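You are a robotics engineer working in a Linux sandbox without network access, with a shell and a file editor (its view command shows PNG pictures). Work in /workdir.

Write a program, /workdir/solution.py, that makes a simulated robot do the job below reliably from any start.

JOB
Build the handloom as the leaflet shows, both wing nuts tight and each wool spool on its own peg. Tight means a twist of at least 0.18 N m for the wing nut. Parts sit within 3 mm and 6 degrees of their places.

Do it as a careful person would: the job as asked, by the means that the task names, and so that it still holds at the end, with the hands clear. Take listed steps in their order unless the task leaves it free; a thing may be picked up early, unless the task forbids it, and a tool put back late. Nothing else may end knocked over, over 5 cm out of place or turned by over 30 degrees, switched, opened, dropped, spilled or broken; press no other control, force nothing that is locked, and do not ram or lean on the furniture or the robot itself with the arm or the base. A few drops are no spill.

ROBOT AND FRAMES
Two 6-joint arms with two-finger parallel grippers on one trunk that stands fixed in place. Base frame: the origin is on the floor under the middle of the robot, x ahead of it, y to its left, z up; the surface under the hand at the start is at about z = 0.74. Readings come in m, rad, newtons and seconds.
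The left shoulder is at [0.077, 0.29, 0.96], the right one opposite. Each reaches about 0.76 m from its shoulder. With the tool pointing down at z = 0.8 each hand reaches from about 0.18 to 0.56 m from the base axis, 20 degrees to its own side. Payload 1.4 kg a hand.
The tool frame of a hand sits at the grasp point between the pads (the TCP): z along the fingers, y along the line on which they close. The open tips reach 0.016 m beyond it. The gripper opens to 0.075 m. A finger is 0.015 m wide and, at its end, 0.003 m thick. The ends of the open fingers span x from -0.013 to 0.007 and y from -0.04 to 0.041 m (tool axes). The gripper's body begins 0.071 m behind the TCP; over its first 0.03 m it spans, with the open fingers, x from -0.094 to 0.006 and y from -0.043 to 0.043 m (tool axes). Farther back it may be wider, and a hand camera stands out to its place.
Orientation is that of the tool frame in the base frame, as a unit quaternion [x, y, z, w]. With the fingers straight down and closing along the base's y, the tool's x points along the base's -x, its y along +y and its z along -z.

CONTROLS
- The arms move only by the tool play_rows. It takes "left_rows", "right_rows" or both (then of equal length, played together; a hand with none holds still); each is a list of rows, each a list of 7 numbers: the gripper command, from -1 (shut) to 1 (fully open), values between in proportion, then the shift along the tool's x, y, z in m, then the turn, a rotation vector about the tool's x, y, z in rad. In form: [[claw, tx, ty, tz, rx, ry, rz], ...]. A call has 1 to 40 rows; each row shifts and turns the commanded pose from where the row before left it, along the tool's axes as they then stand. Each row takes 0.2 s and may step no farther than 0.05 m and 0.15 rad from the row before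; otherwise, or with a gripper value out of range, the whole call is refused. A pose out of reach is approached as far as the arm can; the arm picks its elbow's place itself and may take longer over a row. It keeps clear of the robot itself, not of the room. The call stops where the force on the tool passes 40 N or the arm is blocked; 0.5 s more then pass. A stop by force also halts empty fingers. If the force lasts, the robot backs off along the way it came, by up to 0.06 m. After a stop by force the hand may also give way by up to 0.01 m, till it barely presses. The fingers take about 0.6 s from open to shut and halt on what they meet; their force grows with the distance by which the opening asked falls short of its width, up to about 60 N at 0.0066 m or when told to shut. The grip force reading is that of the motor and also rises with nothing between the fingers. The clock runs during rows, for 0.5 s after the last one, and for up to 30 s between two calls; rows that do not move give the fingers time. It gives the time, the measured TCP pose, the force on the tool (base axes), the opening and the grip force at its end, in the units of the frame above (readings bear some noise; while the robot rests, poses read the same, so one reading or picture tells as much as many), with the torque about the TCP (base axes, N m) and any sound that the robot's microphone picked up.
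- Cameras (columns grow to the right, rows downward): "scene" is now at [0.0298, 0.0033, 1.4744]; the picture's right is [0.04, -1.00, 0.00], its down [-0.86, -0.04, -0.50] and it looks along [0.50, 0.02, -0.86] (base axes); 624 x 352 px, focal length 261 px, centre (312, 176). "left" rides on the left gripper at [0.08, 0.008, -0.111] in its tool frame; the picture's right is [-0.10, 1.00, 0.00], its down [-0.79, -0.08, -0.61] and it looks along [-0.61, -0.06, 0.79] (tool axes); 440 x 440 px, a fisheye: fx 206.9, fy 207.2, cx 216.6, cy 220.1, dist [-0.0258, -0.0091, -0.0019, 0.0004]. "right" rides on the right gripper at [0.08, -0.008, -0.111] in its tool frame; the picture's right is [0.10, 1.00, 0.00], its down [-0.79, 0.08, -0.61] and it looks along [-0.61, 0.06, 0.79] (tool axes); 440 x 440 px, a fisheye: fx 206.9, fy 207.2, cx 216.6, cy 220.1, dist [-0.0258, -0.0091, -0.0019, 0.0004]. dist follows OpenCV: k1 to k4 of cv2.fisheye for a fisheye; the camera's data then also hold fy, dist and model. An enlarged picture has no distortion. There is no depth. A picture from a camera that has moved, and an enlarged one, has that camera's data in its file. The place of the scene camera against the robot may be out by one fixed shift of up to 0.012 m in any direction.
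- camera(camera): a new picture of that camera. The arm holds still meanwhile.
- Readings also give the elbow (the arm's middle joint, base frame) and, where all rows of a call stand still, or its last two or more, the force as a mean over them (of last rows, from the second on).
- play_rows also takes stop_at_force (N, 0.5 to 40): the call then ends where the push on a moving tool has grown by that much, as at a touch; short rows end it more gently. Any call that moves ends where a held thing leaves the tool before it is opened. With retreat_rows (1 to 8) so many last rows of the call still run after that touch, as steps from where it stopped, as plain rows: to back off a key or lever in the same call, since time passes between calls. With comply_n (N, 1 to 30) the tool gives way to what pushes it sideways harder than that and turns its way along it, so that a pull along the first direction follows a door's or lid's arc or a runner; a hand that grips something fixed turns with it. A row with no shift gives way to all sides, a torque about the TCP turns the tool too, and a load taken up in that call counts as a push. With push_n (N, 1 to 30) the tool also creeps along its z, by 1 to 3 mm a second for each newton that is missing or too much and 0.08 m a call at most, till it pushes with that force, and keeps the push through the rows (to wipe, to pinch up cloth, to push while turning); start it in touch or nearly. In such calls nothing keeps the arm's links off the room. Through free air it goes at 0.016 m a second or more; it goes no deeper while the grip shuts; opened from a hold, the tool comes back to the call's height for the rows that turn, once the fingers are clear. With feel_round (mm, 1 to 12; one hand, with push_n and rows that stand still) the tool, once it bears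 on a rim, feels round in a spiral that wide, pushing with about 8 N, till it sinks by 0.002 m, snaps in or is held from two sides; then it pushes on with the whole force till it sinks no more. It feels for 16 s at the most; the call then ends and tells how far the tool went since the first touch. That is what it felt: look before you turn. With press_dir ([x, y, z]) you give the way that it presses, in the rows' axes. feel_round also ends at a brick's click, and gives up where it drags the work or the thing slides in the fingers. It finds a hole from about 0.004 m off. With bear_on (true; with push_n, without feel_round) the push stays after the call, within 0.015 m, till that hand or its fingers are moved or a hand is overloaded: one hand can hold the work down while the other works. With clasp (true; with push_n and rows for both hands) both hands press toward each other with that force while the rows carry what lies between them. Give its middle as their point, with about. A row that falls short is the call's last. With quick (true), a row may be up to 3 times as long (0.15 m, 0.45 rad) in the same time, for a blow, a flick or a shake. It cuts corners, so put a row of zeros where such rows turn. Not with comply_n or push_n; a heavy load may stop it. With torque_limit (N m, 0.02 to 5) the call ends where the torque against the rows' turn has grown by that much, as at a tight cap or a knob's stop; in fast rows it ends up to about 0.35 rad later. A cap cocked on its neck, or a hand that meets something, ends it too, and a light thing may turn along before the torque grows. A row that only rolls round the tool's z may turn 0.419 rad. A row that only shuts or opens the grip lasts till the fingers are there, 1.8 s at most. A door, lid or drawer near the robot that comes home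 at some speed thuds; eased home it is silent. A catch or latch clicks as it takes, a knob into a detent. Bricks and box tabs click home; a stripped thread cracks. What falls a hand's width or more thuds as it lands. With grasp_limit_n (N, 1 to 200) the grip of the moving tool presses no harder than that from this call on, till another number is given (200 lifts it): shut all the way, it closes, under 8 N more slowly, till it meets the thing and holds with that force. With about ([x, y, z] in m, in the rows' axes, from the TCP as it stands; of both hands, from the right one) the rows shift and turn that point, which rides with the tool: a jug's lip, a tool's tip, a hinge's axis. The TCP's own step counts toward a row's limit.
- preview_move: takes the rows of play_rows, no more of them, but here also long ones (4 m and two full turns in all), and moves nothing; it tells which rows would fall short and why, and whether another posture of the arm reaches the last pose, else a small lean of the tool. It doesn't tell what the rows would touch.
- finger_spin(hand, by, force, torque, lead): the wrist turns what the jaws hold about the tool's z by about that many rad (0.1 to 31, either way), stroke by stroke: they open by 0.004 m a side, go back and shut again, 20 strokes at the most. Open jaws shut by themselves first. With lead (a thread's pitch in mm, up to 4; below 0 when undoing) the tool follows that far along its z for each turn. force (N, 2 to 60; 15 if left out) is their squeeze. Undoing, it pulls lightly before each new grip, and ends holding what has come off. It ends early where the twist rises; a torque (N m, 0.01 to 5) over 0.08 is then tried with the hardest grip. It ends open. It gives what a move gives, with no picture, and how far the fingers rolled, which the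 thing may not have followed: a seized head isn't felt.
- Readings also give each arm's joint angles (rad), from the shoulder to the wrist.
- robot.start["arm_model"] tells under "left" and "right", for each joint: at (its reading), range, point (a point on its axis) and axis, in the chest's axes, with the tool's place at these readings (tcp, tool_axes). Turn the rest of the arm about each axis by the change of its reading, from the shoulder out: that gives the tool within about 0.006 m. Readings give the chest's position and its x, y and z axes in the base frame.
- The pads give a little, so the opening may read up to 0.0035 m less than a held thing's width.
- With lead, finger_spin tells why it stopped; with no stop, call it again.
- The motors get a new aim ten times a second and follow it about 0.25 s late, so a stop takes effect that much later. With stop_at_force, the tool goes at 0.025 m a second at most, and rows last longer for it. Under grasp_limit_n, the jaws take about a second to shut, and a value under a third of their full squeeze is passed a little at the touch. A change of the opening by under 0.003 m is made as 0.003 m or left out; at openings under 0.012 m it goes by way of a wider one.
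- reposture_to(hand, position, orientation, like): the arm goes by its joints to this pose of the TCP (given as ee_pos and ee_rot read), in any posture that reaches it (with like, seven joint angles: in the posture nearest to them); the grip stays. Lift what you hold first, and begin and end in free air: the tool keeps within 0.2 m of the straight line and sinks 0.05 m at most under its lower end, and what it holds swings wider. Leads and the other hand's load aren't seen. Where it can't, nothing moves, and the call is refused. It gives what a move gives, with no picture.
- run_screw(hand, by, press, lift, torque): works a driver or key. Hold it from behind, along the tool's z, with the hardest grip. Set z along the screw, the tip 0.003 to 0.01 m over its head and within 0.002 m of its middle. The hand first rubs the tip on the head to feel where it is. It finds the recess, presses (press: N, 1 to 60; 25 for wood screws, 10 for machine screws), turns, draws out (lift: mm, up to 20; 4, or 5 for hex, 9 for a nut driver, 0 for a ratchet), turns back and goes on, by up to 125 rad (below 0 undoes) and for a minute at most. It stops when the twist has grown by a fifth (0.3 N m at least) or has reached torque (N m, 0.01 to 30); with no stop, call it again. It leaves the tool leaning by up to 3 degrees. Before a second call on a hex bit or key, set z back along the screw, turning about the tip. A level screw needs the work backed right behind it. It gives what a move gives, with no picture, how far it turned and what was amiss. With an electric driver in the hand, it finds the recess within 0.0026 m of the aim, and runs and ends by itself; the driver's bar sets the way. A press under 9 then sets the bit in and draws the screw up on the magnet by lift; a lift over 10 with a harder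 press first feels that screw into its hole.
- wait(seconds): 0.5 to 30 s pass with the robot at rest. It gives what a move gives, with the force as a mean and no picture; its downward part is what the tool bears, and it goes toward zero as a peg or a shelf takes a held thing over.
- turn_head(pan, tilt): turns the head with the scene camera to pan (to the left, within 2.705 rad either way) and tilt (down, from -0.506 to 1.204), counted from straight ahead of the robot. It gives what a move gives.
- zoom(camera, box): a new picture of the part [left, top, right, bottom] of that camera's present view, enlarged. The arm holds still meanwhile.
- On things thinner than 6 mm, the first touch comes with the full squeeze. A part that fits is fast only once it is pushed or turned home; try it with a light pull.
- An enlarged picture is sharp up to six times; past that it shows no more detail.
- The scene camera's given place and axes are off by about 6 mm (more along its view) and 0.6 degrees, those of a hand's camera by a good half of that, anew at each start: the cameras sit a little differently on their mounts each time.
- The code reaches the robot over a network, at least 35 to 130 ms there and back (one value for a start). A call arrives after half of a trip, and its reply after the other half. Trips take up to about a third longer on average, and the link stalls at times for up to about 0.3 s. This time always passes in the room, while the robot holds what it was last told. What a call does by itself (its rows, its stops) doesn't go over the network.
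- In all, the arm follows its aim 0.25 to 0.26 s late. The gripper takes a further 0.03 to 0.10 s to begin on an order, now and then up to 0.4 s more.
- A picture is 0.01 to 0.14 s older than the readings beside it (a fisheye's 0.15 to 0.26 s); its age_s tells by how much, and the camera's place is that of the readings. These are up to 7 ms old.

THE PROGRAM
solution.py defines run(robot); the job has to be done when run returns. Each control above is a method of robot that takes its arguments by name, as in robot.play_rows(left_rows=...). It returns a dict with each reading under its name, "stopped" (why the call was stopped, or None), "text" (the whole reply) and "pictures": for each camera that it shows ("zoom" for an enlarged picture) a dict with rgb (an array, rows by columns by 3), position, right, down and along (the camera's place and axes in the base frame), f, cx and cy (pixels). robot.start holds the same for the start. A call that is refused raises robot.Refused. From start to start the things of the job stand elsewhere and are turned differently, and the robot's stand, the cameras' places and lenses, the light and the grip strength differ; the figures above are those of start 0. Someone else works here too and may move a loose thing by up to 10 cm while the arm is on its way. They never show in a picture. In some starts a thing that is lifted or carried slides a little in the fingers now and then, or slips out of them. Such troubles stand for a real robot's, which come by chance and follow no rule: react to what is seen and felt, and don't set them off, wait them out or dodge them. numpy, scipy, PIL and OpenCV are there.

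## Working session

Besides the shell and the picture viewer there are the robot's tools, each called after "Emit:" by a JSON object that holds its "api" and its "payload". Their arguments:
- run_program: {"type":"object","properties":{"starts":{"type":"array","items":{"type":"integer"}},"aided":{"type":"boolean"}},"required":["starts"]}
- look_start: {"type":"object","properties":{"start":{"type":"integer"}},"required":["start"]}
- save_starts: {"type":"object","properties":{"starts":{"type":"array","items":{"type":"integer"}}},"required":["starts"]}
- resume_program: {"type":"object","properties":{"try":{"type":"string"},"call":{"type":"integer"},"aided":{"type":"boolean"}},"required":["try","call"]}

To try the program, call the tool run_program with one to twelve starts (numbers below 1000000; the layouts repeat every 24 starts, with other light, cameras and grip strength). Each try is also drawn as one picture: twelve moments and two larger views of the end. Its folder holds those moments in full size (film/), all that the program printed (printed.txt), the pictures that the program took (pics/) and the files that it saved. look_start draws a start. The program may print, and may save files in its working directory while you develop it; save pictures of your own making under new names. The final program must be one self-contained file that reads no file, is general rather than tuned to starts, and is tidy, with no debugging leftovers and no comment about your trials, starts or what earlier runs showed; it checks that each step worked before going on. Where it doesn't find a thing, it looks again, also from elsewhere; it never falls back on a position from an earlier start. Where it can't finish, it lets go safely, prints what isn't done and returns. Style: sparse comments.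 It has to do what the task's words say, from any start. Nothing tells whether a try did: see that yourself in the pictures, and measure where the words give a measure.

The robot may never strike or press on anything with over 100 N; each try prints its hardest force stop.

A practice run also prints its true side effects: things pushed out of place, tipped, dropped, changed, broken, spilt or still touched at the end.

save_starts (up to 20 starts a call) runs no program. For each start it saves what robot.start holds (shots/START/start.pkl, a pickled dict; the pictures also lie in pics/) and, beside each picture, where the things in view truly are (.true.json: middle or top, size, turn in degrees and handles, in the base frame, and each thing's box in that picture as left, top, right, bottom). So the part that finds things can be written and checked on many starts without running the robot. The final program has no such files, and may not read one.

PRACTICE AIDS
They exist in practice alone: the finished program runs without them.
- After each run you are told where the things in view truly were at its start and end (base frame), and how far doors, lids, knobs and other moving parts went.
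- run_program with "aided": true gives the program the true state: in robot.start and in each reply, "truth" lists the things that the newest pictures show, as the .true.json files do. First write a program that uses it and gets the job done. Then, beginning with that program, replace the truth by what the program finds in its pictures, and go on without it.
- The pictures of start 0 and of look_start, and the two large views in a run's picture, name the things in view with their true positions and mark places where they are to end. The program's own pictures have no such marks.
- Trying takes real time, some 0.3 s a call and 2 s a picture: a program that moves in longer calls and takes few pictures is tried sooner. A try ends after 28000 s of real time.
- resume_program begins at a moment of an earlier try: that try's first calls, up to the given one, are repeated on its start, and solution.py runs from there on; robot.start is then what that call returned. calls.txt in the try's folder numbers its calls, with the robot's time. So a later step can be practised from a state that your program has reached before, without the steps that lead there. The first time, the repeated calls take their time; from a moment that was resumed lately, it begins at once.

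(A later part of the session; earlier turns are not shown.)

View /workdir/v/a.png

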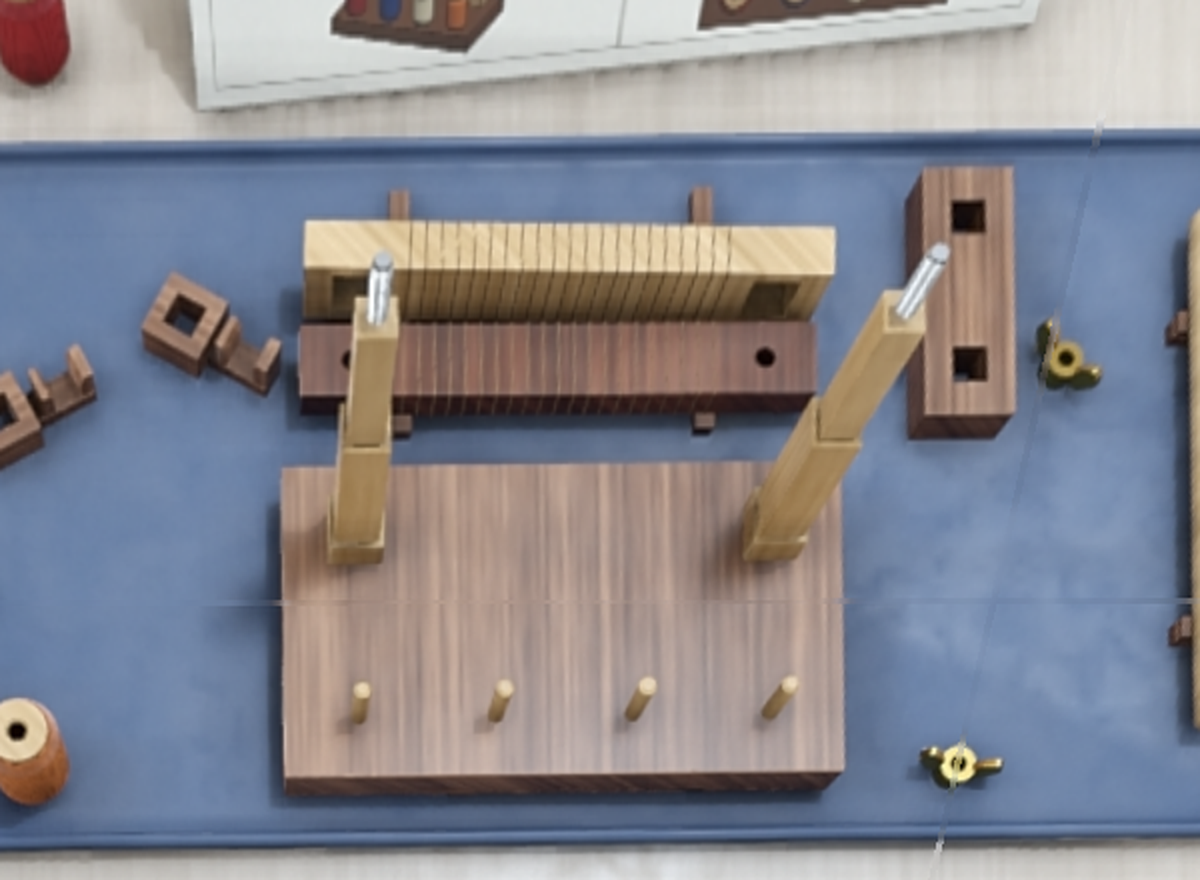

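```bash
cd /workdir && ls && wc -l src/* && cat mk.sh && cat src/a_geom.py src/b_kit.py
```

```text
L
__pycache__
crop.py
dev.py
dimfit.py
hook.py
kin.py
mk.sh
mont.py
mos
mosaic.py
old
pics
py
runs
shots
solution.py
src
start0
tab.py
tools
v
x
   180 src/a_geom.py
    80 src/b_kit.py
   285 src/c_vision.py
   264 src/d_arm.py
   148 src/e_plan.py
   133 src/f_parts.py
   240 src/g_survey.py
   220 src/h_cell.py
   284 src/i_job.py
   208 src/j_job.py
  2042 total
#!/bin/bash
# mk.sh [experiment.py]: solution.py = src + hooks + experiment
cd /workdir; if [ -n "$1" ]; then cat src/*.py hook.py $1 > solution.py; else cat src/*.py > solution.py; fi; python3 -m py_compile solution.py && wc -l solution.py
import copy
import itertools

import cv2
import numpy as np
from scipy.ndimage import gaussian_filter1d
from scipy.optimize import linear_sum_assignment
from scipy.sparse.csgraph import dijkstra
from scipy.spatial import ConvexHull
from scipy.spatial.transform import Rotation

MM = 1e-3
DEG = np.pi / 180
EX, EY, EZ = np.eye(3)


# ---------------------------------------------------------------- poses

def skew(v):
    return np.cross(np.eye(3), np.asarray(v, float)[..., None, :])


def rot(v):
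    a = np.linalg.norm(v, axis=-1)[..., None, None] + 1e-12
    K = skew(v) / a
    return np.eye(3) + np.sin(a) * K + (1 - np.cos(a)) * K @ K


def rotvec(R):
    return Rotation.from_matrix(R).as_rotvec()


def pose(p=(0, 0, 0), R=None, yaw=0.0):
    R = rot(np.multiply.outer(yaw, EZ)) if R is None else R
    T = np.zeros(np.broadcast_shapes(np.shape(p)[:-1], R.shape[:-2]) + (4, 4))
    T[..., :3, :3], T[..., :3, 3], T[..., 3, 3] = R, p, 1
    return T


def inv(T):
    R = T[..., :3, :3].swapaxes(-1, -2)
    return pose(-(R @ T[..., :3, 3:])[..., 0], R)


def apply(T, P):
    return np.asarray(P) @ T[:3, :3].T + T[:3, 3]


def moved(T, d):
    """T shifted by d[:3] and turned about its own origin by d[3:], in world axes."""
    return pose(T[..., :3, 3] + d[..., :3], rot(d[..., 3:]) @ T[..., :3, :3])


def between(A, B):
    turn = rotvec(B[..., :3, :3] @ A[..., :3, :3].swapaxes(-1, -2))
    return np.concatenate([B[..., :3, 3] - A[..., :3, 3], turn], -1)


def turned(axis, angle, about=(0, 0, 0)):
    R = rot(np.multiply.outer(angle, axis))
    return pose(about - R @ about, R)


def yaws(n):
    return turned(EZ, np.arange(n) * 2 * np.pi / n)


def raised(T, dz):
    return pose(np.multiply.outer(dz, EZ)) @ T


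def yaw_of(T):
    return np.arctan2(T[1, 0], T[0, 0])


def tilt_of(T):
    return np.arccos(np.clip(T[2, 2], -1, 1))


def wrap(a, period=2 * np.pi):
    return (a + period / 2) % period - period / 2


def norm(v):
    return float(np.linalg.norm(v))


# ---------------------------------------------------------------- shapes (sizes in mm)

def box(x0, x1, y0, y1, z0, z1):
    return np.array(list(itertools.product((x0, x1), (y0, y1), (z0, z1))), float)


def squares(*profile):
    return np.vstack([box(-side / 2, side / 2, -side / 2, side / 2, z, z)[::2] for side, z in profile])


def lathe(profile, x=0.0, y=0.0, n=24):
    a = np.arange(n) * 2 * np.pi / n
    return np.vstack([np.c_[x + r * np.cos(a), y + r * np.sin(a), np.full(n, z)] for r, z in profile])


def pierced(x0, x1, y0, y1, z0, z1, hx, hys, side):
    """A slab with square holes in a row along y, as boxes."""
    h = side / 2
    cuts = [y0] + [y + s for y in hys for s in (-h, h)] + [y1]
    return ([box(x0, hx - h, y0, y1, z0, z1), box(hx + h, x1, y0, y1, z0, z1)]
            + [box(hx - h, hx + h, a, b, z0, z1) for a, b in zip(cuts[::2], cuts[1::2])])


class Shape:
    """A union of convex solids, with points along the edges that a camera can see."""

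    def __init__(self, solids, rims=(), step=1.5, hidden=(), skin=None, grow=0.0):
        planes, edges, faces = [], [], []
        for k, pts in enumerate(list(solids) + list(hidden)):
            hull = ConvexHull(pts * MM)
            eq = hull.equations
            planes.append(eq[np.unique(eq.round(5) + 0.0, axis=0, return_index=True)[1]])
            faces += list(hull.points[hull.simplices])
            for i, near in enumerate(hull.neighbors if k < len(solids) else ()):
                for j in near:
                    if j > i and eq[i, :3] @ eq[j, :3] < 0.9999:
                        a, b = hull.points[np.intersect1d(hull.simplices[i], hull.simplices[j])]
                        edges.append((a, b, eq[i, :3], eq[j, :3]))
        for x, y, z, r in rims:
            ring = lathe([(r, z)], x, y) * MM
            edges += [(a, b, EZ, EZ) for a, b in zip(ring, np.roll(ring, 1, 0))]
        self.planes, self.grow = np.vstack(planes), grow * MM
        self.first = np.cumsum([0] + [len(p) for p in planes[:-1]])
        self.solids = [pts * MM for pts in list(solids) + list(hidden)]
        self.corners = np.vstack(self.solids)
        self.middle = (self.corners.min(0) + self.corners.max(0)) / 2
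        self.half = self.corners.max(0) - self.middle
        self.radius = np.linalg.norm(self.corners - self.middle, axis=1).max()
        if skin:
            self.skin = self.cover(faces, skin * MM)
        rows = []
        for a, b, n1, n2 in edges:
            n = max(1, round(norm(b - a) / (step * MM)))
            rows += [np.r_[a + (b - a) * (i + 0.5) / n, (b - a) / n, n1, n2] for i in range(n)]
        P, T, N1, N2 = np.split(np.array(rows).reshape(-1, 12), 4, axis=1)
        cos = (N1 * N2).sum(1)
        rim = cos > 0.9999
        side1, side2, beyond = (self.distance(P + d * 2e-4) < 0 for d in (N1 - N2, N2 - N1, N1 + N2))
        hollow = beyond & (side1 != side2) & (abs(cos) < 0.1)
        N1, N2 = np.where((hollow & side1)[:, None], -N1, N1), np.where((hollow & side2)[:, None], -N2, N2)
        keep = rim | hollow | ~(side1 | side2 | beyond)
        self.P, self.T, self.N1, self.N2 = P[keep], T[keep], N1[keep], N2[keep]
        self.rim, self.hollow, self.sharp = rim[keep], hollow[keep], cos[keep] < 0.6
        self.rank = np.arange(len(self.P)) * 0.6180339887 % 1

    def cover(self, faces, step):
        """Points about a step apart all over the faces."""
        P = [self.corners]
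        for face in faces:
            n = int(2 * np.ptp(face, axis=0).max() / step) + 1
            a, b = np.array(np.triu_indices(n + 1)) / n
            P.append(np.c_[a, b - a, 1 - b] @ face)
        P = np.vstack(P)
        P = P[np.unique(np.rint((P - self.middle) / step), axis=0, return_index=True)[1]]
        return P[self.distance(P) > -0.5 * MM]

    def distance(self, P):
        """A lower bound on the distance of points (in the shape's frame) from it."""
        d = P @ self.planes[:, :3].T + self.planes[:, 3]
        return np.maximum.reduceat(d, self.first, axis=1).min(1)

    def hides(self, eye, P, grow=0.0):
        d = P - eye
        t = np.clip(d @ (self.middle - eye) / (d * d).sum(1), 0, 1)
        near = np.flatnonzero(np.linalg.norm(eye + t[:, None] * d - self.middle, axis=1) < self.radius + grow)
        out = np.zeros(len(P), bool)
        if len(near):
            rate = d[near] @ self.planes[:, :3].T
            t = (grow - self.planes[:, :3] @ eye - self.planes[:, 3]) / np.where(abs(rate) < 1e-12, 1e-12, rate)
            enter = np.maximum.reduceat(np.where(rate < 0, t, 0), self.first, axis=1)
            leave = np.minimum.reduceat(np.where(rate >= 0, t, 1), self.first, axis=1)
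            out[near] = (enter < leave).any(1)
        return out


# ---------------------------------------------------------------- the kit
# Each part's frame has z up and x away from the robot, as it stands in the finished loom.

TABLE, FLOOR = 0.74, 0.746
POSTS, PEGS = (-100, 100), (-99, -33, 33, 99)


def kit_shapes():
    def section(side, z0, z1):
        return squares((side, z0), (side, z1 - 1.5), (side - 2.1, z1))

    def prong(back, face):
        return np.vstack([box(back, face, -8, 8, 7.4, 18.1), box(back, face + 1.6 * np.sign(back - face), -8, 8, 7.4, 20.7)])

    def bar(half):
        return lathe([(4.7, -half), (4.7, half)], n=16)

    a = np.arange(16) * np.pi / 8
    oval = np.c_[9 * np.cos(a), 5.25 * np.sin(a)] @ rot(EZ * 54 * DEG)[:2, :2].T + [13.2, 10.7]
    wing = np.vstack([np.c_[oval[:, 0], np.full(16, y), oval[:, 1]] for y in (-1.8, 1.8)])
    slope = rot(EY * 30 * DEG)
    return {
        "base": Shape(pierced(-75, 75, -135, 135, 0, 25.7, 40, POSTS, 16.8)
                      + [lathe([(3.9, 25.7), (3.9, 54.5), (2.6, 55.8)], -46.1, y) for y in PEGS]),
        "post": Shape([squares((13.8, 0), (15.8, 1.5), (15.8, 19.6)), section(25.7, 19.6, 33.7), section(21, 33.7, 104),
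                       section(15.7, 104, 168), lathe([(3.9, 168), (3.9, 196.8), (3, 198)])], step=1, skin=4),
        "lower beam": Shape(pierced(-17, 17, -125, 125, 0, 21.7, 0, POSTS, 22.6), skin=6),
        "top beam": Shape([box(-17, 17, -125, 125, 0, 15.8)], [(0, y, 15.8, 5.1) for y in POSTS], skin=6),
        "bracket": Shape(pierced(-15.9, 15.9, -15.9, 15.9, 0, 15.6, 0, (0,), 16.8)
                         + [box(-50, -15.9, -8, 8, 0, 7.4), prong(-22.2, -27.3), prong(-50, -43.3)], step=1, skin=4),
        "rod": Shape([lathe([(6, -125), (7, -124), (7, 124), (6, 125)])[:, [1, 2, 0]]], skin=5),
        "spool": Shape([lathe([(14.3, 1.9), (18.6, 8), (18.6, 42), (14.3, 48.1)], n=32), lathe([(14, 0), (14, 50)], n=32)],
                       [(0, 0, 48.9, 4.6)], step=1, skin=5),
        "nut": Shape([lathe([(8.6, 0), (8.6, 10.7)]), wing, wing * [-1, 1, 1]], [(0, 0, 10.7, 4.3)], step=1, skin=3),
        "racks": Shape([box(25.2, 144.9, -222, -178.1, 6, 26.4)] + [box(28, 139.6, y - 4.8, y + 4.8, 6, 13.5) for y in (-75, 75)]
                       + [box(x - 4.7, x + 4.7, -333, -307, 6, 15.3) for x in (-75.5, 75.5)], step=2),
        "tray": Shape([bar(335)[:, [0, 2, 1]] + [x, 0, 9.1] for x in (-170.8, 170.8)]
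                      + [bar(140)[:, [2, 0, 1]] + [0, y, 9.1] for y in (-366, 366)], step=5,
                      hidden=[lathe([(4.7, 0), (4.7, 13.8)], x * (140 + 31 * np.cos(t)), y * (335 + 31 * np.sin(t)), 8)
                              for x in (-1, 1) for y in (-1, 1) for t in np.arange(1, 5) * np.pi / 10]),
        "floor": Shape([], hidden=[box(-172, 172, -367, 367, 0, 6)]),
        "leaflet": Shape([box(0, 2, -211, 211, 3, 303) @ slope.T, box(-0.6, 0, -163, -38.5, 14, 82.5) @ slope.T], step=3,
                         hidden=[np.vstack([box(20, 195, -205, 205, 0, 1), box(150, 151, -205, 205, 240, 241)])]),
    }


SHAPES = kit_shapes()


# ---------------------------------------------------------------- the robot's shape

def finger(side):
    def section(z, x, inner, outer, taper=0.0):
        return np.array([[6.2 - (z - 14) / 55, inner, z], [6.2 - (z - 14) / 55, outer, z],
                         [x, inner * 0.65, z], [x, outer - taper, z]]) * [1, side, 1]

    cuts = [section(14, -5.3, 0, 2.8, 1.1), section(-12.5, -29, 1.4, 7.2, 0.9), section(-28, -43, 2.7, 13.3, 0.7),
            section(-48, -66, 4, 25), section(-56, -94, 4, 29), section(-74, -94, 4, 29)]
    pieces = [np.vstack(pair) for pair in zip(cuts, cuts[1:])]
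    return (Shape(pieces[:2], step=0.7, skin=2.5, grow=0.8), Shape([], hidden=pieces[2:], skin=7, grow=2))


def hand(side):
    """The gripper's body, and its camera, which sits towards `side` of the tool's y."""
    body = [box(-94, 6, -45, 45, -91, -66), lathe([(30, -91), (30, -200)], -44, 0, 12), box(-95, -70, -17, 17, -121, -91)]
    cube = box(-11, 11, -11, 11, -24, -2) @ rot(EY * -38 * DEG).T + [80, 8 * side, -111]
    stalk = np.vstack([box(-20, -19, -4, 4, -130, -120), box(80, 81, 8 * side - 4, 8 * side + 4, -127, -118)])
    return Shape([], hidden=body, skin=8, grow=2), Shape([], hidden=[cube, stalk], skin=5, grow=2)


# Upper arm, forearm and wrist, from the shoulder, with the upper arm upright and the rest level.
LINKS = [Shape([], hidden=solids, skin=18, grow=10) for solids in (
    [box(-15, 55, -38, 38, 140, 300)],
    [box(-15, 70, -38, 38, 230, 355), box(60, 290, -32, 32, 294, 356)],
    [box(240, 345, -38, 38, 290, 358), box(295, 373, -33, 33, 355, 422)])]
FINGERS = {side: finger(side) for side in (1, -1)}
STAND = Shape([], hidden=[box(-300, 160, -425, 425, 700, 893)] + [lathe([(68, 880), (68, 1010)], 60, y, 12) for y in (-300, 300)])
TABLETOP = Shape([], hidden=[box(150, 1000, -800, 800, 700, TABLE / MM)])
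```

```bash
cd /workdir && cat src/c_vision.py src/d_arm.py
```

```text
# ---------------------------------------------------------------- pictures and model fitting

class Node:
    """A frame in the world model; it may carry a shape and ride on another node."""

    def __init__(self, name, T, shape=None, parent=None):
        self.name, self.shape, self.parent = name, shape, parent
        self.T, self.points, self.match = T, 0.0, 0.0

    @property
    def T(self):
        return self.local if self.parent is None else self.parent.T @ self.local

    @T.setter
    def T(self, T):
        self.local = T if self.parent is None else inv(self.parent.T) @ T

    def ride(self, parent):
        T = self.T
        self.parent = parent
        self.T = T

    def chain(self):
        return [self] + (self.parent.chain() if self.parent else [])

    @property
    def p(self):
        return self.T[:3, 3]


def camera_pose(pic):
    axes = np.c_[pic["right"], pic["down"], pic["along"]]
    return pose(pic["position"], Rotation.from_matrix(axes).as_matrix())


class View:
    """A picture, taken from the node `eye`."""

    def __init__(self, pic, eye):
        self.eye = eye
        self.rgb = np.asarray(pic["rgb"], np.float32)
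        self.f = np.array([pic["f"], pic.get("fy", pic["f"])])
        self.c = np.array([pic["cx"], pic["cy"]]) - 0.5
        self.dist = pic.get("dist")
        self.size = np.array(self.rgb.shape[1::-1])
        self.maps = {}

    def project(self, P):
        C = apply(inv(self.eye.T), P)
        if self.dist is None:
            return C[..., :2] / np.maximum(C[..., 2:], 1e-3) * self.f + self.c
        r = np.linalg.norm(C[..., :2], axis=-1, keepdims=True) + 1e-12
        a = np.arctan2(r, C[..., 2:])
        a2 = np.minimum(a, 1.3) ** 2
        return C[..., :2] / r * a * np.polyval(np.r_[self.dist[::-1], 1], a2) * self.f + self.c

    def slope(self, P):
        """Pixels and their derivative by the points' places."""
        uv = self.project(P)
        return uv, np.stack([self.project(P + e * 1e-5) - uv for e in np.eye(3)], -1) * 1e5

    def ray(self, uv):
        xy = (np.asarray(uv, float) - self.c) / self.f
        if self.dist is not None:
            r = np.linalg.norm(xy, axis=-1, keepdims=True) + 1e-12
            a = r
            for _ in range(6):
                a = r / np.polyval(np.r_[self.dist[::-1], 1], a * a)
            xy = xy / r * np.tan(a)
        return np.concatenate([xy, np.ones_like(xy[..., :1])], -1) @ self.eye.T[:3, :3].T

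    def on_level(self, uv, z):
        d = self.ray(uv)
        return self.eye.p + d * (z - self.eye.p[2]) / d[..., 2:]

    def inside(self, uv, margin=4):
        ok = ((uv > margin) & (uv < self.size - 1 - margin)).all(-1)
        if self.dist is not None:
            ok &= np.linalg.norm(uv - self.size / 2, axis=-1) < self.size[0] / 2 - 6 - margin
        return ok

    def sample(self, uv, image=None):
        uv = np.asarray(uv, np.float32)
        flat = uv.reshape(-1, 2)
        grid = np.resize(flat, ((len(flat) + 999) // 1000, 1000, 2))
        out = cv2.remap(self.rgb if image is None else image, grid, None, cv2.INTER_LINEAR,
                        borderMode=cv2.BORDER_REPLICATE)
        return out.reshape(grid.shape[0] * 1000, -1)[:len(flat)].reshape(uv.shape[:-1] + (-1,))

    def edge_map(self, slack):
        """Edge strength for eight directions, spread over `slack` pixels."""
        if slack not in self.maps:
            img = cv2.GaussianBlur(self.rgb, (0, 0), 0.9)
            level = img.mean(2) + 40
            gx, gy = (cv2.Sobel(img, cv2.CV_32F, a, 1 - a) / 8 for a in (1, 0))
            disc = cv2.getStructuringElement(cv2.MORPH_ELLIPSE, (2 * slack + 1,) * 2)
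            layers = []
            for a in np.arange(8) * np.pi / 8:
                c, s = np.float32(np.cos(a)), np.float32(np.sin(a))
                g = np.linalg.norm(gx * c + gy * s, axis=2) - 1.5 * np.linalg.norm(gy * c - gx * s, axis=2)
                g = np.tanh(np.maximum(g / level - 0.015, 0) / 0.08)
                layers.append(cv2.GaussianBlur(cv2.dilate(g, disc), (0, 0), 0.5 * slack + 0.5))
            self.maps[slack] = np.array(layers)
        return self.maps[slack]


def overhead(views, low, high):
    """The views redrawn as one that looks straight down from their place, at 1 mm a pixel between two corners."""
    eye = views[0].eye
    rows, columns = np.rint((np.array(high) - low) / MM).astype(int)
    cy, cx = (high - eye.p[:2]) / MM
    down = Node("overhead", pose(eye.p, -np.eye(3)[[1, 0, 2]]), parent=eye)
    top = View({"rgb": np.zeros((rows, columns, 3)), "f": (eye.p[2] - FLOOR) / MM, "cx": cx, "cy": cy}, down)
    P = top.on_level(np.stack(np.meshgrid(np.arange(columns), np.arange(rows)), -1), FLOOR)
    top.rgb = views[0].sample(views[0].project(P))
    for view in views[1:]:
        uv = view.project(P)
        inside = view.inside(uv, 1)
        top.rgb[inside] = view.sample(uv[inside])
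    return top


def silhouette(view, nodes):
    mask = np.zeros(view.rgb.shape[:2], np.uint8)
    for node in nodes:
        for solid in node.shape.solids:
            uv = view.project(apply(node.T, solid)).clip(-5000, 5000)
            cv2.fillConvexPoly(mask, cv2.convexHull(np.rint(uv).astype(np.int32)), 1)
    return mask


def outline(view, nodes, blockers=(), spacing=4.0):
    """The visible edge points of nodes: per node, local points, tangents and weights."""
    out = []
    eye = view.eye.p
    backs = {node: inv(node.T) for node in (*nodes, *blockers)}
    blockers = [n for n in blockers if n.shape.distance(apply(backs[n], [eye])) > n.shape.grow + 3 * MM]
    for node in nodes:
        s, T = node.shape, node.T
        sight = apply(backs[node], eye) - s.P
        sight /= np.linalg.norm(sight, axis=1, keepdims=True)
        f1, f2 = (sight * s.N1).sum(1), (sight * s.N2).sum(1)
        contour = (f1 * f2 < 0) & ~s.hollow
        i = np.flatnonzero(contour | ((s.sharp | s.rim) & (np.minimum(f1, f2) > 0.05)))
        uv = view.project(apply(T, s.P[i]))
        length = np.linalg.norm(view.project(apply(T, s.P[i] + s.T[i])) - uv, axis=1)
        i = i[view.inside(uv) & (s.rank[i] < length / spacing)]
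        P = apply(T, s.P[i] + np.where(s.rim[i, None], 1e-3, 3e-4) * (s.N1[i] + s.N2[i] + sight[i]))
        for other in {node, *blockers}:
            if len(i):
                back = backs[other]
                seen = ~other.shape.hides(apply(back, eye), apply(back, P), other.shape.grow * (other is not node))
                i, P = i[seen], P[seen]
        if len(i):
            out.append((node, s.P[i], s.T[i], np.where(contour[i] | s.rim[i], 1.0, 0.5)))
    return out


def image_edges(view, P, T):
    uv, J = view.slope(P)
    t = np.einsum("nij,nj->ni", J, T)
    t /= np.linalg.norm(t, axis=1, keepdims=True) + 1e-12
    return uv, J, t, t[:, ::-1] * [-1, 1]


def nearest_edge(view, uv, t, n, reach):
    """Offset along n, in pixels, of the best edge within reach, and how clear it is."""
    s = np.arange(-int(reach) - 3, int(reach) + 4)
    at = uv[:, None, None] + s[:, None, None] * n[:, None, None] + np.array([-1.5, 0, 1.5])[:, None] * t[:, None, None]
    line = view.sample(at).mean(2)
    g = np.linalg.norm(line[:, 2:] - line[:, :-2], axis=2) / 2
    lo, mid, hi = g[:, :-2], g[:, 1:-1], g[:, 2:]
    clear = np.tanh(np.maximum(mid / (line[:, 2:-2].mean(2) + 40) - 0.015, 0) / 0.1)
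    at = s[2:-2] + 0.5 * (hi - lo) / np.maximum(2 * mid - lo - hi, 1e-6)
    merit = ((mid >= lo) & (mid > hi)) * clear * np.exp(-0.5 * np.minimum(abs(at) / (0.7 * reach), 9) ** 2)
    pick = np.arange(len(uv)), merit.argmax(1)
    found = merit[pick] > 0.03
    return np.where(found, at[pick], 0), found * clear[pick]


def spread(xy, z, tilt, yaw):
    """Standard deviations of a pose: mm and degrees."""
    return np.array([xy * MM, xy * MM, z * MM, tilt * DEG, tilt * DEG, yaw * DEG])


def fit(views, nodes, free, blockers=(), reaches=(5, 3, 2, 1.5), trust=None):
    """Move the `free` nodes (node: deviations, or a 6 x k basis) till the nodes' edges lie on the pictures'.

    Each node seen gets the number of its visible edge points and the share that match; gives the free ones' covariances.
    """
    order = sorted(free, key=lambda n: len(n.chain()))
    basis = [np.diag(free[n]) if np.ndim(free[n]) == 1 else free[n] for n in order]
    ends = np.cumsum([0] + [b.shape[1] for b in basis])
    x = np.zeros(ends[-1])
    H = np.eye(len(x))
    for node in nodes:
        node.points = node.match = 0.0
    for turn, reach in enumerate(reaches):
        if turn in (0, 2):
            seen = [(v, *o) for v in views for o in outline(v, nodes, blockers)]
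        if not seen:
            break
        rows, gaps, weights, owners = [], [], [], []
        for view, node, P, T, w in seen:
            P = apply(node.T, P)
            uv, J, t, n = image_edges(view, P, T @ node.T[:3, :3].T)
            gap, clear = nearest_edge(view, uv, t, n, reach)
            g = np.einsum("ni,nij->nj", n, J)
            A = np.zeros((len(P), len(x)))
            for k, other in enumerate(order):
                sign = (other in node.chain()) - (other in view.eye.chain())
                if sign:
                    A[:, ends[k]:ends[k + 1]] = sign * np.c_[g, np.cross(P - other.p, g)] @ basis[k]
            floor = (trust or {}).get(node, 0.15 * MM) * np.linalg.norm(g, axis=1)
            rows.append(A)
            gaps.append(gap)
            weights.append(w * clear / (0.4 ** 2 + floor ** 2) / 3)
            owners.append((node, w, clear, np.maximum(1.2, 2.5 * floor)))
        A, gap, w = np.vstack(rows), np.concatenate(gaps), np.concatenate(weights)
        dx = np.zeros_like(x)
        for scale in (reach, reach, 0.6 * reach, 0.4 * reach, 0.4 * reach):
            ww = w / (1 + ((gap - A @ dx) / scale) ** 2) ** 2
            H = A.T @ (A * ww[:, None]) + np.eye(len(x))
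            dx = np.linalg.solve(H, A.T @ (ww * gap) - x)
        x += dx
        for k, node in enumerate(order):
            node.T = moved(node.T, basis[k] @ dx[ends[k]:ends[k + 1]])
        sums = {}
        left = np.split(abs(gap - A @ dx), np.cumsum([len(g) for g in gaps])[:-1])
        for (node, w, clear, near), r in zip(owners, left):
            sums[node] = sums.get(node, 0) + np.array([w.sum(), w[(r < near) & (clear > 0.15)].sum()])
        for node, (points, good) in sums.items():
            node.points, node.match = points, good / points
    cov = np.linalg.inv(H)
    return {node: b @ cov[i:j, i:j] @ b.T for node, b, i, j in zip(order, basis, ends, ends[1:])}


def agreement(nodes):
    return sum(n.points * n.match for n in nodes) / (sum(n.points for n in nodes) + 10)


def freedom(frame, node, sizes):
    """A basis for the node's motion along and about the axes of a frame, in mm and degrees."""
    R, arm = frame[:3, :3], node.p - frame[:3, 3]
    return np.block([[R * MM, -skew(arm) @ R * DEG], [0 * R, R * DEG]]) * sizes


def sweep(view, nodes, mover, steps, blockers=(), slack=2, about=None, most=350):
    """Try the steps (n x 6) on `mover`, about a point; score how well the nodes' edges meet the picture's."""
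    seen = outline(view, nodes, blockers)
    if not seen:
        return np.zeros(len(steps))
    P = np.vstack([apply(node.T, P) for node, P, _, _ in seen])
    T = np.vstack([T @ node.T[:3, :3].T for node, _, T, _ in seen])
    w = np.concatenate([o[3] for o in seen])
    pick = np.unique(np.linspace(0, len(P) - 1, most).astype(int))
    P, T, w = P[pick], T[pick], w[pick]
    uv, J, _, n = image_edges(view, P, T)
    arm = P - (mover.p if about is None else about)
    J = np.concatenate([J, np.cross(arm[:, None], J)], 2) * (-1 if mover in view.eye.chain() else 1)
    at = np.rint(uv + (steps @ J.reshape(-1, 6).T).reshape(len(steps), -1, 2)).astype(int).clip(0, view.size - 1)
    layer = np.rint(np.arctan2(n[:, 1], n[:, 0]) * 8 / np.pi).astype(int) % 8
    return view.edge_map(slack)[layer, at[..., 1], at[..., 0]] @ w / w.sum()


def grid(*axes):
    return np.stack(np.meshgrid(*axes, indexing="ij"), -1).reshape(-1, len(axes))


def span(half, step):
    n = int(round(half / step))
    return np.arange(-n, n + 1) * step


def hunt(views, node, poses, frame, tries, blockers, toll=0.004):
    """Try a node at some poses, each with small steps along and about a frame's axes (mm, degrees); keep the best."""
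    found = []
    for node.T in poses:
        steps = tries @ freedom(frame, node, 1).T
        score = np.mean([sweep(v, [node], node, steps, blockers, 3 if v.dist is None else 1) for v in views], 0)
        score -= toll * np.linalg.norm(tries, axis=1)
        found.append((score.max(), moved(node.T, steps[score.argmax()])))
    node.T = max(found, key=lambda f: f[0])[1]


# ---------------------------------------------------------------- the arms

JOINTS = [0, 1, 3, 4, 5, 6]
LEVEL = np.array([0, 0, np.pi / 2, 0, np.pi / 2, 0])
FRICTION = np.array([0.005, 0.011, 0.007, 0.008, 0.0055, 0.006])
LIMIT = np.array([0.14, 0.14, 0.14, 0.045, 0.14, 0.14])
FULL_GAP, THIN, EMPTY = 0.075, 0.006, 0.001
PAD = np.array([0.4, 0, 8.5]) * MM
DOWN = pose(R=np.diag([-1.0, 1.0, -1.0]))


class Chain:
    """Kinematics of one arm, with a running estimate of how the true tool lies off the joint readings."""

    def __init__(self, model, chest, shell):
        self.shell, self.bulges = shell, np.vstack([shape.corners for shape in shell]).T
        self.zero, self.points = np.array(model["at"])[JOINTS], np.array(model["point"])[JOINTS] + chest
        self.axes = np.array(model["axis"])[JOINTS]
        self.axes /= np.linalg.norm(self.axes, axis=1, keepdims=True)
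        self.low, self.high = np.array(model["range"])[JOINTS].T + [LIMIT, -LIMIT]
        self.tip = pose(model["tcp"] + chest, Rotation.from_matrix(np.transpose(model["tool_axes"])).as_matrix())
        _, tip, self.points, axes = self.unfold(LEVEL)
        self.zero, self.axes, self.tip = LEVEL, np.rint(axes), pose(tip[:3, 3], np.rint(tip[:3, :3]))
        self.points[:, 1] = self.tip[1, 3] = self.points[0, 1]
        self.shoulder = np.r_[self.points[0, :2], self.points[1, 2]]
        self.wrist = np.r_[self.points[4, :2], self.points[5, 2]]
        self.mean = np.zeros(42)
        self.cov, self.travel = np.eye(42), 0.0

    def unfold(self, q):
        """Each link's motion from the zero posture, the tool's pose, and the joints' places and axes."""
        links, points, axes = [pose(np.zeros(np.shape(q)[:-1] + (3,)))], [], []
        for j, (point, axis) in enumerate(zip(self.points, self.axes)):
            points.append(links[-1][..., :3, :3] @ point + links[-1][..., :3, 3])
            axes.append(links[-1][..., :3, :3] @ axis)
            links.append(links[-1] @ turned(axis, q[..., j] - self.zero[j], point))
        return links[1:], links[-1] @ self.tip, np.stack(points, -2), np.stack(axes, -2)

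    def jacobian(self, q):
        _, T, points, axes = self.unfold(q)
        return np.concatenate([np.cross(axes, T[..., None, :3, 3] - points), axes], -1).swapaxes(-1, -2)

    def joints(self, T):
        """The elbow-up posture for a tool pose as read, and the room in rad that it leaves to the nearest limit."""
        G = T @ inv(self.tip)
        W = G[..., :3, :3] @ self.wrist + G[..., :3, 3] - self.shoulder
        swing = np.arctan2(W[..., 1], W[..., 0])
        M = rot(np.multiply.outer(-swing, EZ)) @ G[..., :3, :3]
        dip = np.arctan2(-M[..., 2, 0], M[..., 0, 0])
        dip = wrap(dip - 1) + 1
        upper, fore = self.points[2] - self.points[1], self.points[3] - self.points[2]
        a, b, last = upper[2], np.hypot(fore[0], fore[2]), self.wrist[0] - self.points[3, 0]
        x = np.hypot(W[..., 0], W[..., 1]) - (self.points[1] - self.shoulder)[0] - last * np.cos(dip)
        z = W[..., 2] + last * np.sin(dip)
        span = np.hypot(x, z)
        lean = np.arctan2(x, z) - np.arccos(np.clip((a * a + span ** 2 - b * b) / (2 * a * span), -1, 1))
        droop = np.arctan2(a * np.cos(lean) - z, x - a * np.sin(lean)) + np.arctan2(fore[2], fore[0])
        q = LEVEL + np.stack([swing * self.axes[0, 2], lean, droop - lean, dip - droop,
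                              np.arcsin(np.clip(M[..., 1, 0], -1, 1)) * self.axes[4, 2],
                              np.arctan2(-M[..., 1, 2], M[..., 1, 1]) * self.axes[5, 0]], -1)
        room = np.minimum(q - self.low, self.high - q)
        room = np.minimum(room, room * LIMIT.max() / LIMIT).min(-1)
        return q, np.minimum(room, 18 * np.minimum(a + b - span - 0.007, self.standoff(T)))

    def standoff(self, T):
        """How far the hand, as read, stays from where the robot halts it to keep it off its own stand."""
        x, y, z = np.moveaxis(T[..., :3, :3] @ self.bulges + T[..., :3, 3:], -2, 0)
        return np.max([x - 0.167, abs(y) - 0.432, z - 0.9], 0).min(-1)

    def features(self, q):
        """The tool's pose as read, and how each unknown of the error model shifts and turns it."""
        _, T, points, axes = self.unfold(q)
        p, R = T[..., :3, 3], T[..., :3, :3]
        J = np.concatenate([np.cross(axes, p[..., None, :] - points), axes], -1).swapaxes(-1, -2)
        masses = ((1.4, (points[..., 1, :] + points[..., 2, :]) / 2, 1), (1.0, (points[..., 2, :] + points[..., 3, :]) / 2, 2),
                  (0.45, points[..., 4, :], 3), (0.4, points[..., 5, :], 4), (0.6, p + R @ [-0.04, 0, -0.1], 5))
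        load = sum(9.81 * m * (np.arange(6) <= j) * (axes * np.cross(EZ, at[..., None, :] - points)).sum(-1)
                   for m, at, j in masses)
        world, mount = np.zeros_like(J) + np.eye(6), np.zeros_like(J)
        world[..., :3, 3:] = -skew(p - [0.3, 0, 0.8])
        mount[..., :3, :3] = mount[..., 3:, 3:] = R
        by_joint = (np.full(6, 0.03), load * [0.005, 0.005, 0.005, 0.02, 0.02, 0.02], np.tanh(load / 0.05) * 0.005,
                    (q - [0.4, 0.5, 1.4, 0.8, 1.57, 0]) * 0.008)
        return T, np.concatenate([J * k[..., None, :] for k in by_joint]
                                 + [world * spread(12, 5, 0.3, 0.7), mount * spread(1, 1, 0.25, 0.25),
                                    J * 0.002 + np.diag(spread(0.3, 0.3, 0, 0))], -1)

    def tool_at(self, q):
        T, F = self.features(q)
        return moved(T, F @ self.mean)

    def solve(self, T, rounds=4):
        """Joint readings that bring the true tool to T, and their room."""
        q, room = self.joints(T)
        for _ in range(rounds):
            q, room = self.joints(moved(T, -self.features(q)[1] @ self.mean))
        return q, room

    def forget(self):
        """The last six unknowns hold only near one posture."""
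        keep = np.r_[np.ones(36), np.full(6, np.exp(-0.1 - self.travel / 0.5))]
        self.travel = 0.0
        self.mean *= keep
        self.cov = self.cov * np.outer(keep, keep) + np.diag(1 - keep ** 2 + 1e-5)

    def doubt(self, q):
        F = self.features(q)[1]
        return np.linalg.cholesky(F @ self.cov @ F.T)

    def learn(self, q, T, cov):
        """Take in that the tool was seen at T, with this covariance left."""
        read, F = self.features(q)
        before = F @ self.cov @ F.T
        gain = self.cov @ F.T @ np.linalg.inv(before)
        self.mean += gain @ (between(read, T) - F @ self.mean)
        self.cov += gain @ (cov - before) @ gain.T


class Setback(Exception):
    """A step did not go as planned."""


class Missing(Setback):
    """A part is not where it should be."""


class Arm(Chain):
    def __init__(self, robot, side):
        start = robot.start
        self.robot, self.side, self.out = robot, side, 1 if side == "left" else -1
        super().__init__(start["arm_model"][side], np.array(start["chest position"]), hand(self.out))
        self.q = np.array(start["arm_model"][side]["at"])[JOINTS]
        self.gap, self.twist = start[side + "_finger_gap"], 0.0
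        self.claw, self.parked, self.toured = 1.0, False, False
        self.held = self.anchor = self.bound = None
        self.aim, self.lag, self.rising = self.unfold(self.q)[1], np.outer([-1, 1], FRICTION), np.ones(6, bool)
        self.home = pose((0.12, 0.6 * self.out, 1.0), yaw=1.2 * self.out) @ DOWN
        self.tool = Node("tool", self.aim)
        self.eye = Node("camera", camera_pose(start["pictures"][side]), parent=self.tool)
        self.body = [Node("arm", T, shape, self.tool) for shape, T, _ in self.pieces(self.q, self.gap)]
        self.tips = self.body[:2]

    def hand_pieces(self, T, gap):
        """The hand's solids at tool poses T: shape, poses and the margin to keep round each."""
        jaws = {side: T @ pose(np.multiply.outer(side * np.minimum(gap, FULL_GAP) / 2, EY)) for side in (1, -1)}
        return ([(FINGERS[side][k], jaws[side], 3 * k * MM) for k in (0, 1) for side in jaws]
                + [(shape, T, 3 * MM) for shape in self.shell])

    def pieces(self, q, gap):
        links = [(shape, link @ pose(self.shoulder), 8 * MM) for shape, link in zip(LINKS, self.unfold(q)[0][1:])]
        return self.hand_pieces(self.tool_at(q), gap) + links

    def update(self, q):
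        self.travel += norm(q - self.q)
        self.q = q
        self.tool.T = self.tool_at(q)
        for node, (_, T, _) in zip(self.body, self.pieces(q, self.gap)):
            node.T = T

    def read(self, reply):
        self.gap, self.twist = reply[self.side + "_finger_gap"], reply[self.side + "_moment"][2]
        T = pose(reply[self.side + "_ee_pos"], Rotation.from_quat(reply[self.side + "_ee_rot"]).as_matrix())
        self.update(self.joints(T)[0])
        return reply["stopped"] or ("out of reach" if "out of reach" in reply["text"] else None)

    def go_home(self):
        turn = Rotation.from_matrix(self.home[:3, :3]).as_quat()
        self.read(self.robot.reposture_to(hand=self.side, position=self.home[:3, 3].tolist(), orientation=turn.tolist()))
        self.aim, self.parked = self.home, True

    def play(self, aims, **options):
        """Send the tool through poses, given as the arm reads them; gives the reason if it was stopped."""
        rows = []
        for T in aims:
            d = between(self.aim, T)
            n = int(max(norm(d[:3]) / 0.045, norm(d[3:]) / 0.14)) + 1
            for stop in moved(self.aim, np.linspace(0, d, n + 1)[1:]):
                step = inv(self.aim) @ stop
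                shift, turn = step[:3, 3].round(4), rotvec(step[:3, :3]).round(3)
                rows.append([self.claw] + shift.tolist() + turn.tolist())
                self.aim = self.aim @ pose(shift, rot(turn))
        for first in range(0, len(rows), 40):
            why = self.read(self.robot.play_rows(**{self.side + "_rows": rows[first:first + 40]}, **options))
            if why:
                self.aim = self.unfold(self.q)[1]
                return why
        return None

    def follow(self, path):
        """Take the joints through postures, each one's aim running ahead by the lag that its friction causes."""
        last, lead, aims = self.q, self.joints(self.aim)[0] - self.q, []
        for before, q in zip([self.q] + list(path), path):
            going = abs(q - last) > 0.0015
            self.rising = np.where(going, q > last, self.rising)
            ahead = np.where(going, np.where(self.rising, self.lag[1], self.lag[0]), lead)
            if abs(ahead - lead).max() > 0.004:
                aims.append(before + ahead)
            last, lead = np.where(going, q, last), ahead
            aims.append(q + lead)
        aims = np.clip(aims + aims[-1:] * 2, self.low - LIMIT + 0.005, self.high + LIMIT - 0.005)
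        why = self.play(list(self.unfold(aims)[1]))
        if why or abs(self.q - path[-1]).max() > 0.2:
            raise Setback("the %s arm fell short: %s" % (self.side, why))
        if self.held and self.gap < EMPTY:
            raise Setback("the %s has slipped out" % self.held.name)

    def arrive(self, path):
        """Follow a path that ends in free air, and learn the joints' lag from where they stop."""
        self.follow(path)
        miss = 0.55 * (path[-1] - self.q).clip(-0.02, 0.02)
        self.lag += np.where([~self.rising, self.rising], miss, 0.5 * miss)

    def steps(self, a, b, step):
        """Postures from a to b that move the tool by no more than a step each."""
        T = self.unfold(np.linspace(a, b, 9))[1]
        d = between(T[:-1], T[1:])
        most = max(np.linalg.norm(d[:, :3], axis=1).max() / step, np.linalg.norm(d[:, 3:], axis=1).max() / 0.1)
        return list(np.linspace(a, b, int(8 * most) + 2)[1:])

    def postures(self, poses):
        Q, room = self.solve(poses)
        if room.min() < -0.1:
            raise Setback("out of the %s arm's reach" % self.side)
        return list(Q)

    def line(self, A, B, step):
        """Postures that take the true tool straight from A to B."""
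        d = between(A, B)
        n = int(max(norm(d[:3]) / step, norm(d[3:]) / min(8 * step, 0.1))) + 1
        return self.postures(moved(A, np.linspace(0, d, n + 1)[1:]))

    def glide(self, T, step):
        self.follow(self.line(self.tool.T, T, step))

    def approach(self, T, back):
        """Come to T from `back` away with a run-up in every joint, which makes the stop repeatable."""
        start = pose(back) @ T
        Q = np.array([self.solve(start)[0]] + self.line(start, T, 0.0026))
        way = np.where(Q[-1] - Q[0] < -0.003, -1, 1)
        spare = 0.007 * np.clip(np.linspace(1, -0.6, len(Q)), 0, 1)[:, None]
        Q = Q[-1] - way * np.maximum(way * (Q[-1] - Q), spare)
        self.arrive(self.line(self.tool.T, start, 0.008)[:-1] + [Q[0]] * 2 + list(Q[1:]))

    def jaws(self, gap, rows=2, **options):
        self.claw = float(np.clip(2 * gap / FULL_GAP - 1, -1, 1))
        self.play([self.aim] * rows, **options)

    def unclamp(self, gap):
        """Stop pressing, then open the fingers."""
        self.play([self.unfold(self.q + self.lag.mean(0))[1]])
        self.jaws(gap)

    def pictures(self, *foci):
        """A view from the hand's camera, and an enlarged one round each set of points."""
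        views = [View(self.robot.camera(camera=self.side)["pictures"][self.side], self.eye)]
        for focus in foci:
            uv = views[0].project(focus).clip(40, 400)
            half = np.clip(np.ptp(uv, axis=0).max() / 2 + 10, 45, 120)
            middle = ((uv.min(0) + uv.max(0)) / 2).clip(25 + half, 415 - half)
            frame = np.r_[middle - half, middle + half].astype(int).tolist()
            views.append(View(self.robot.zoom(camera=self.side, box=frame)["pictures"]["zoom"], self.eye))
        return views
```

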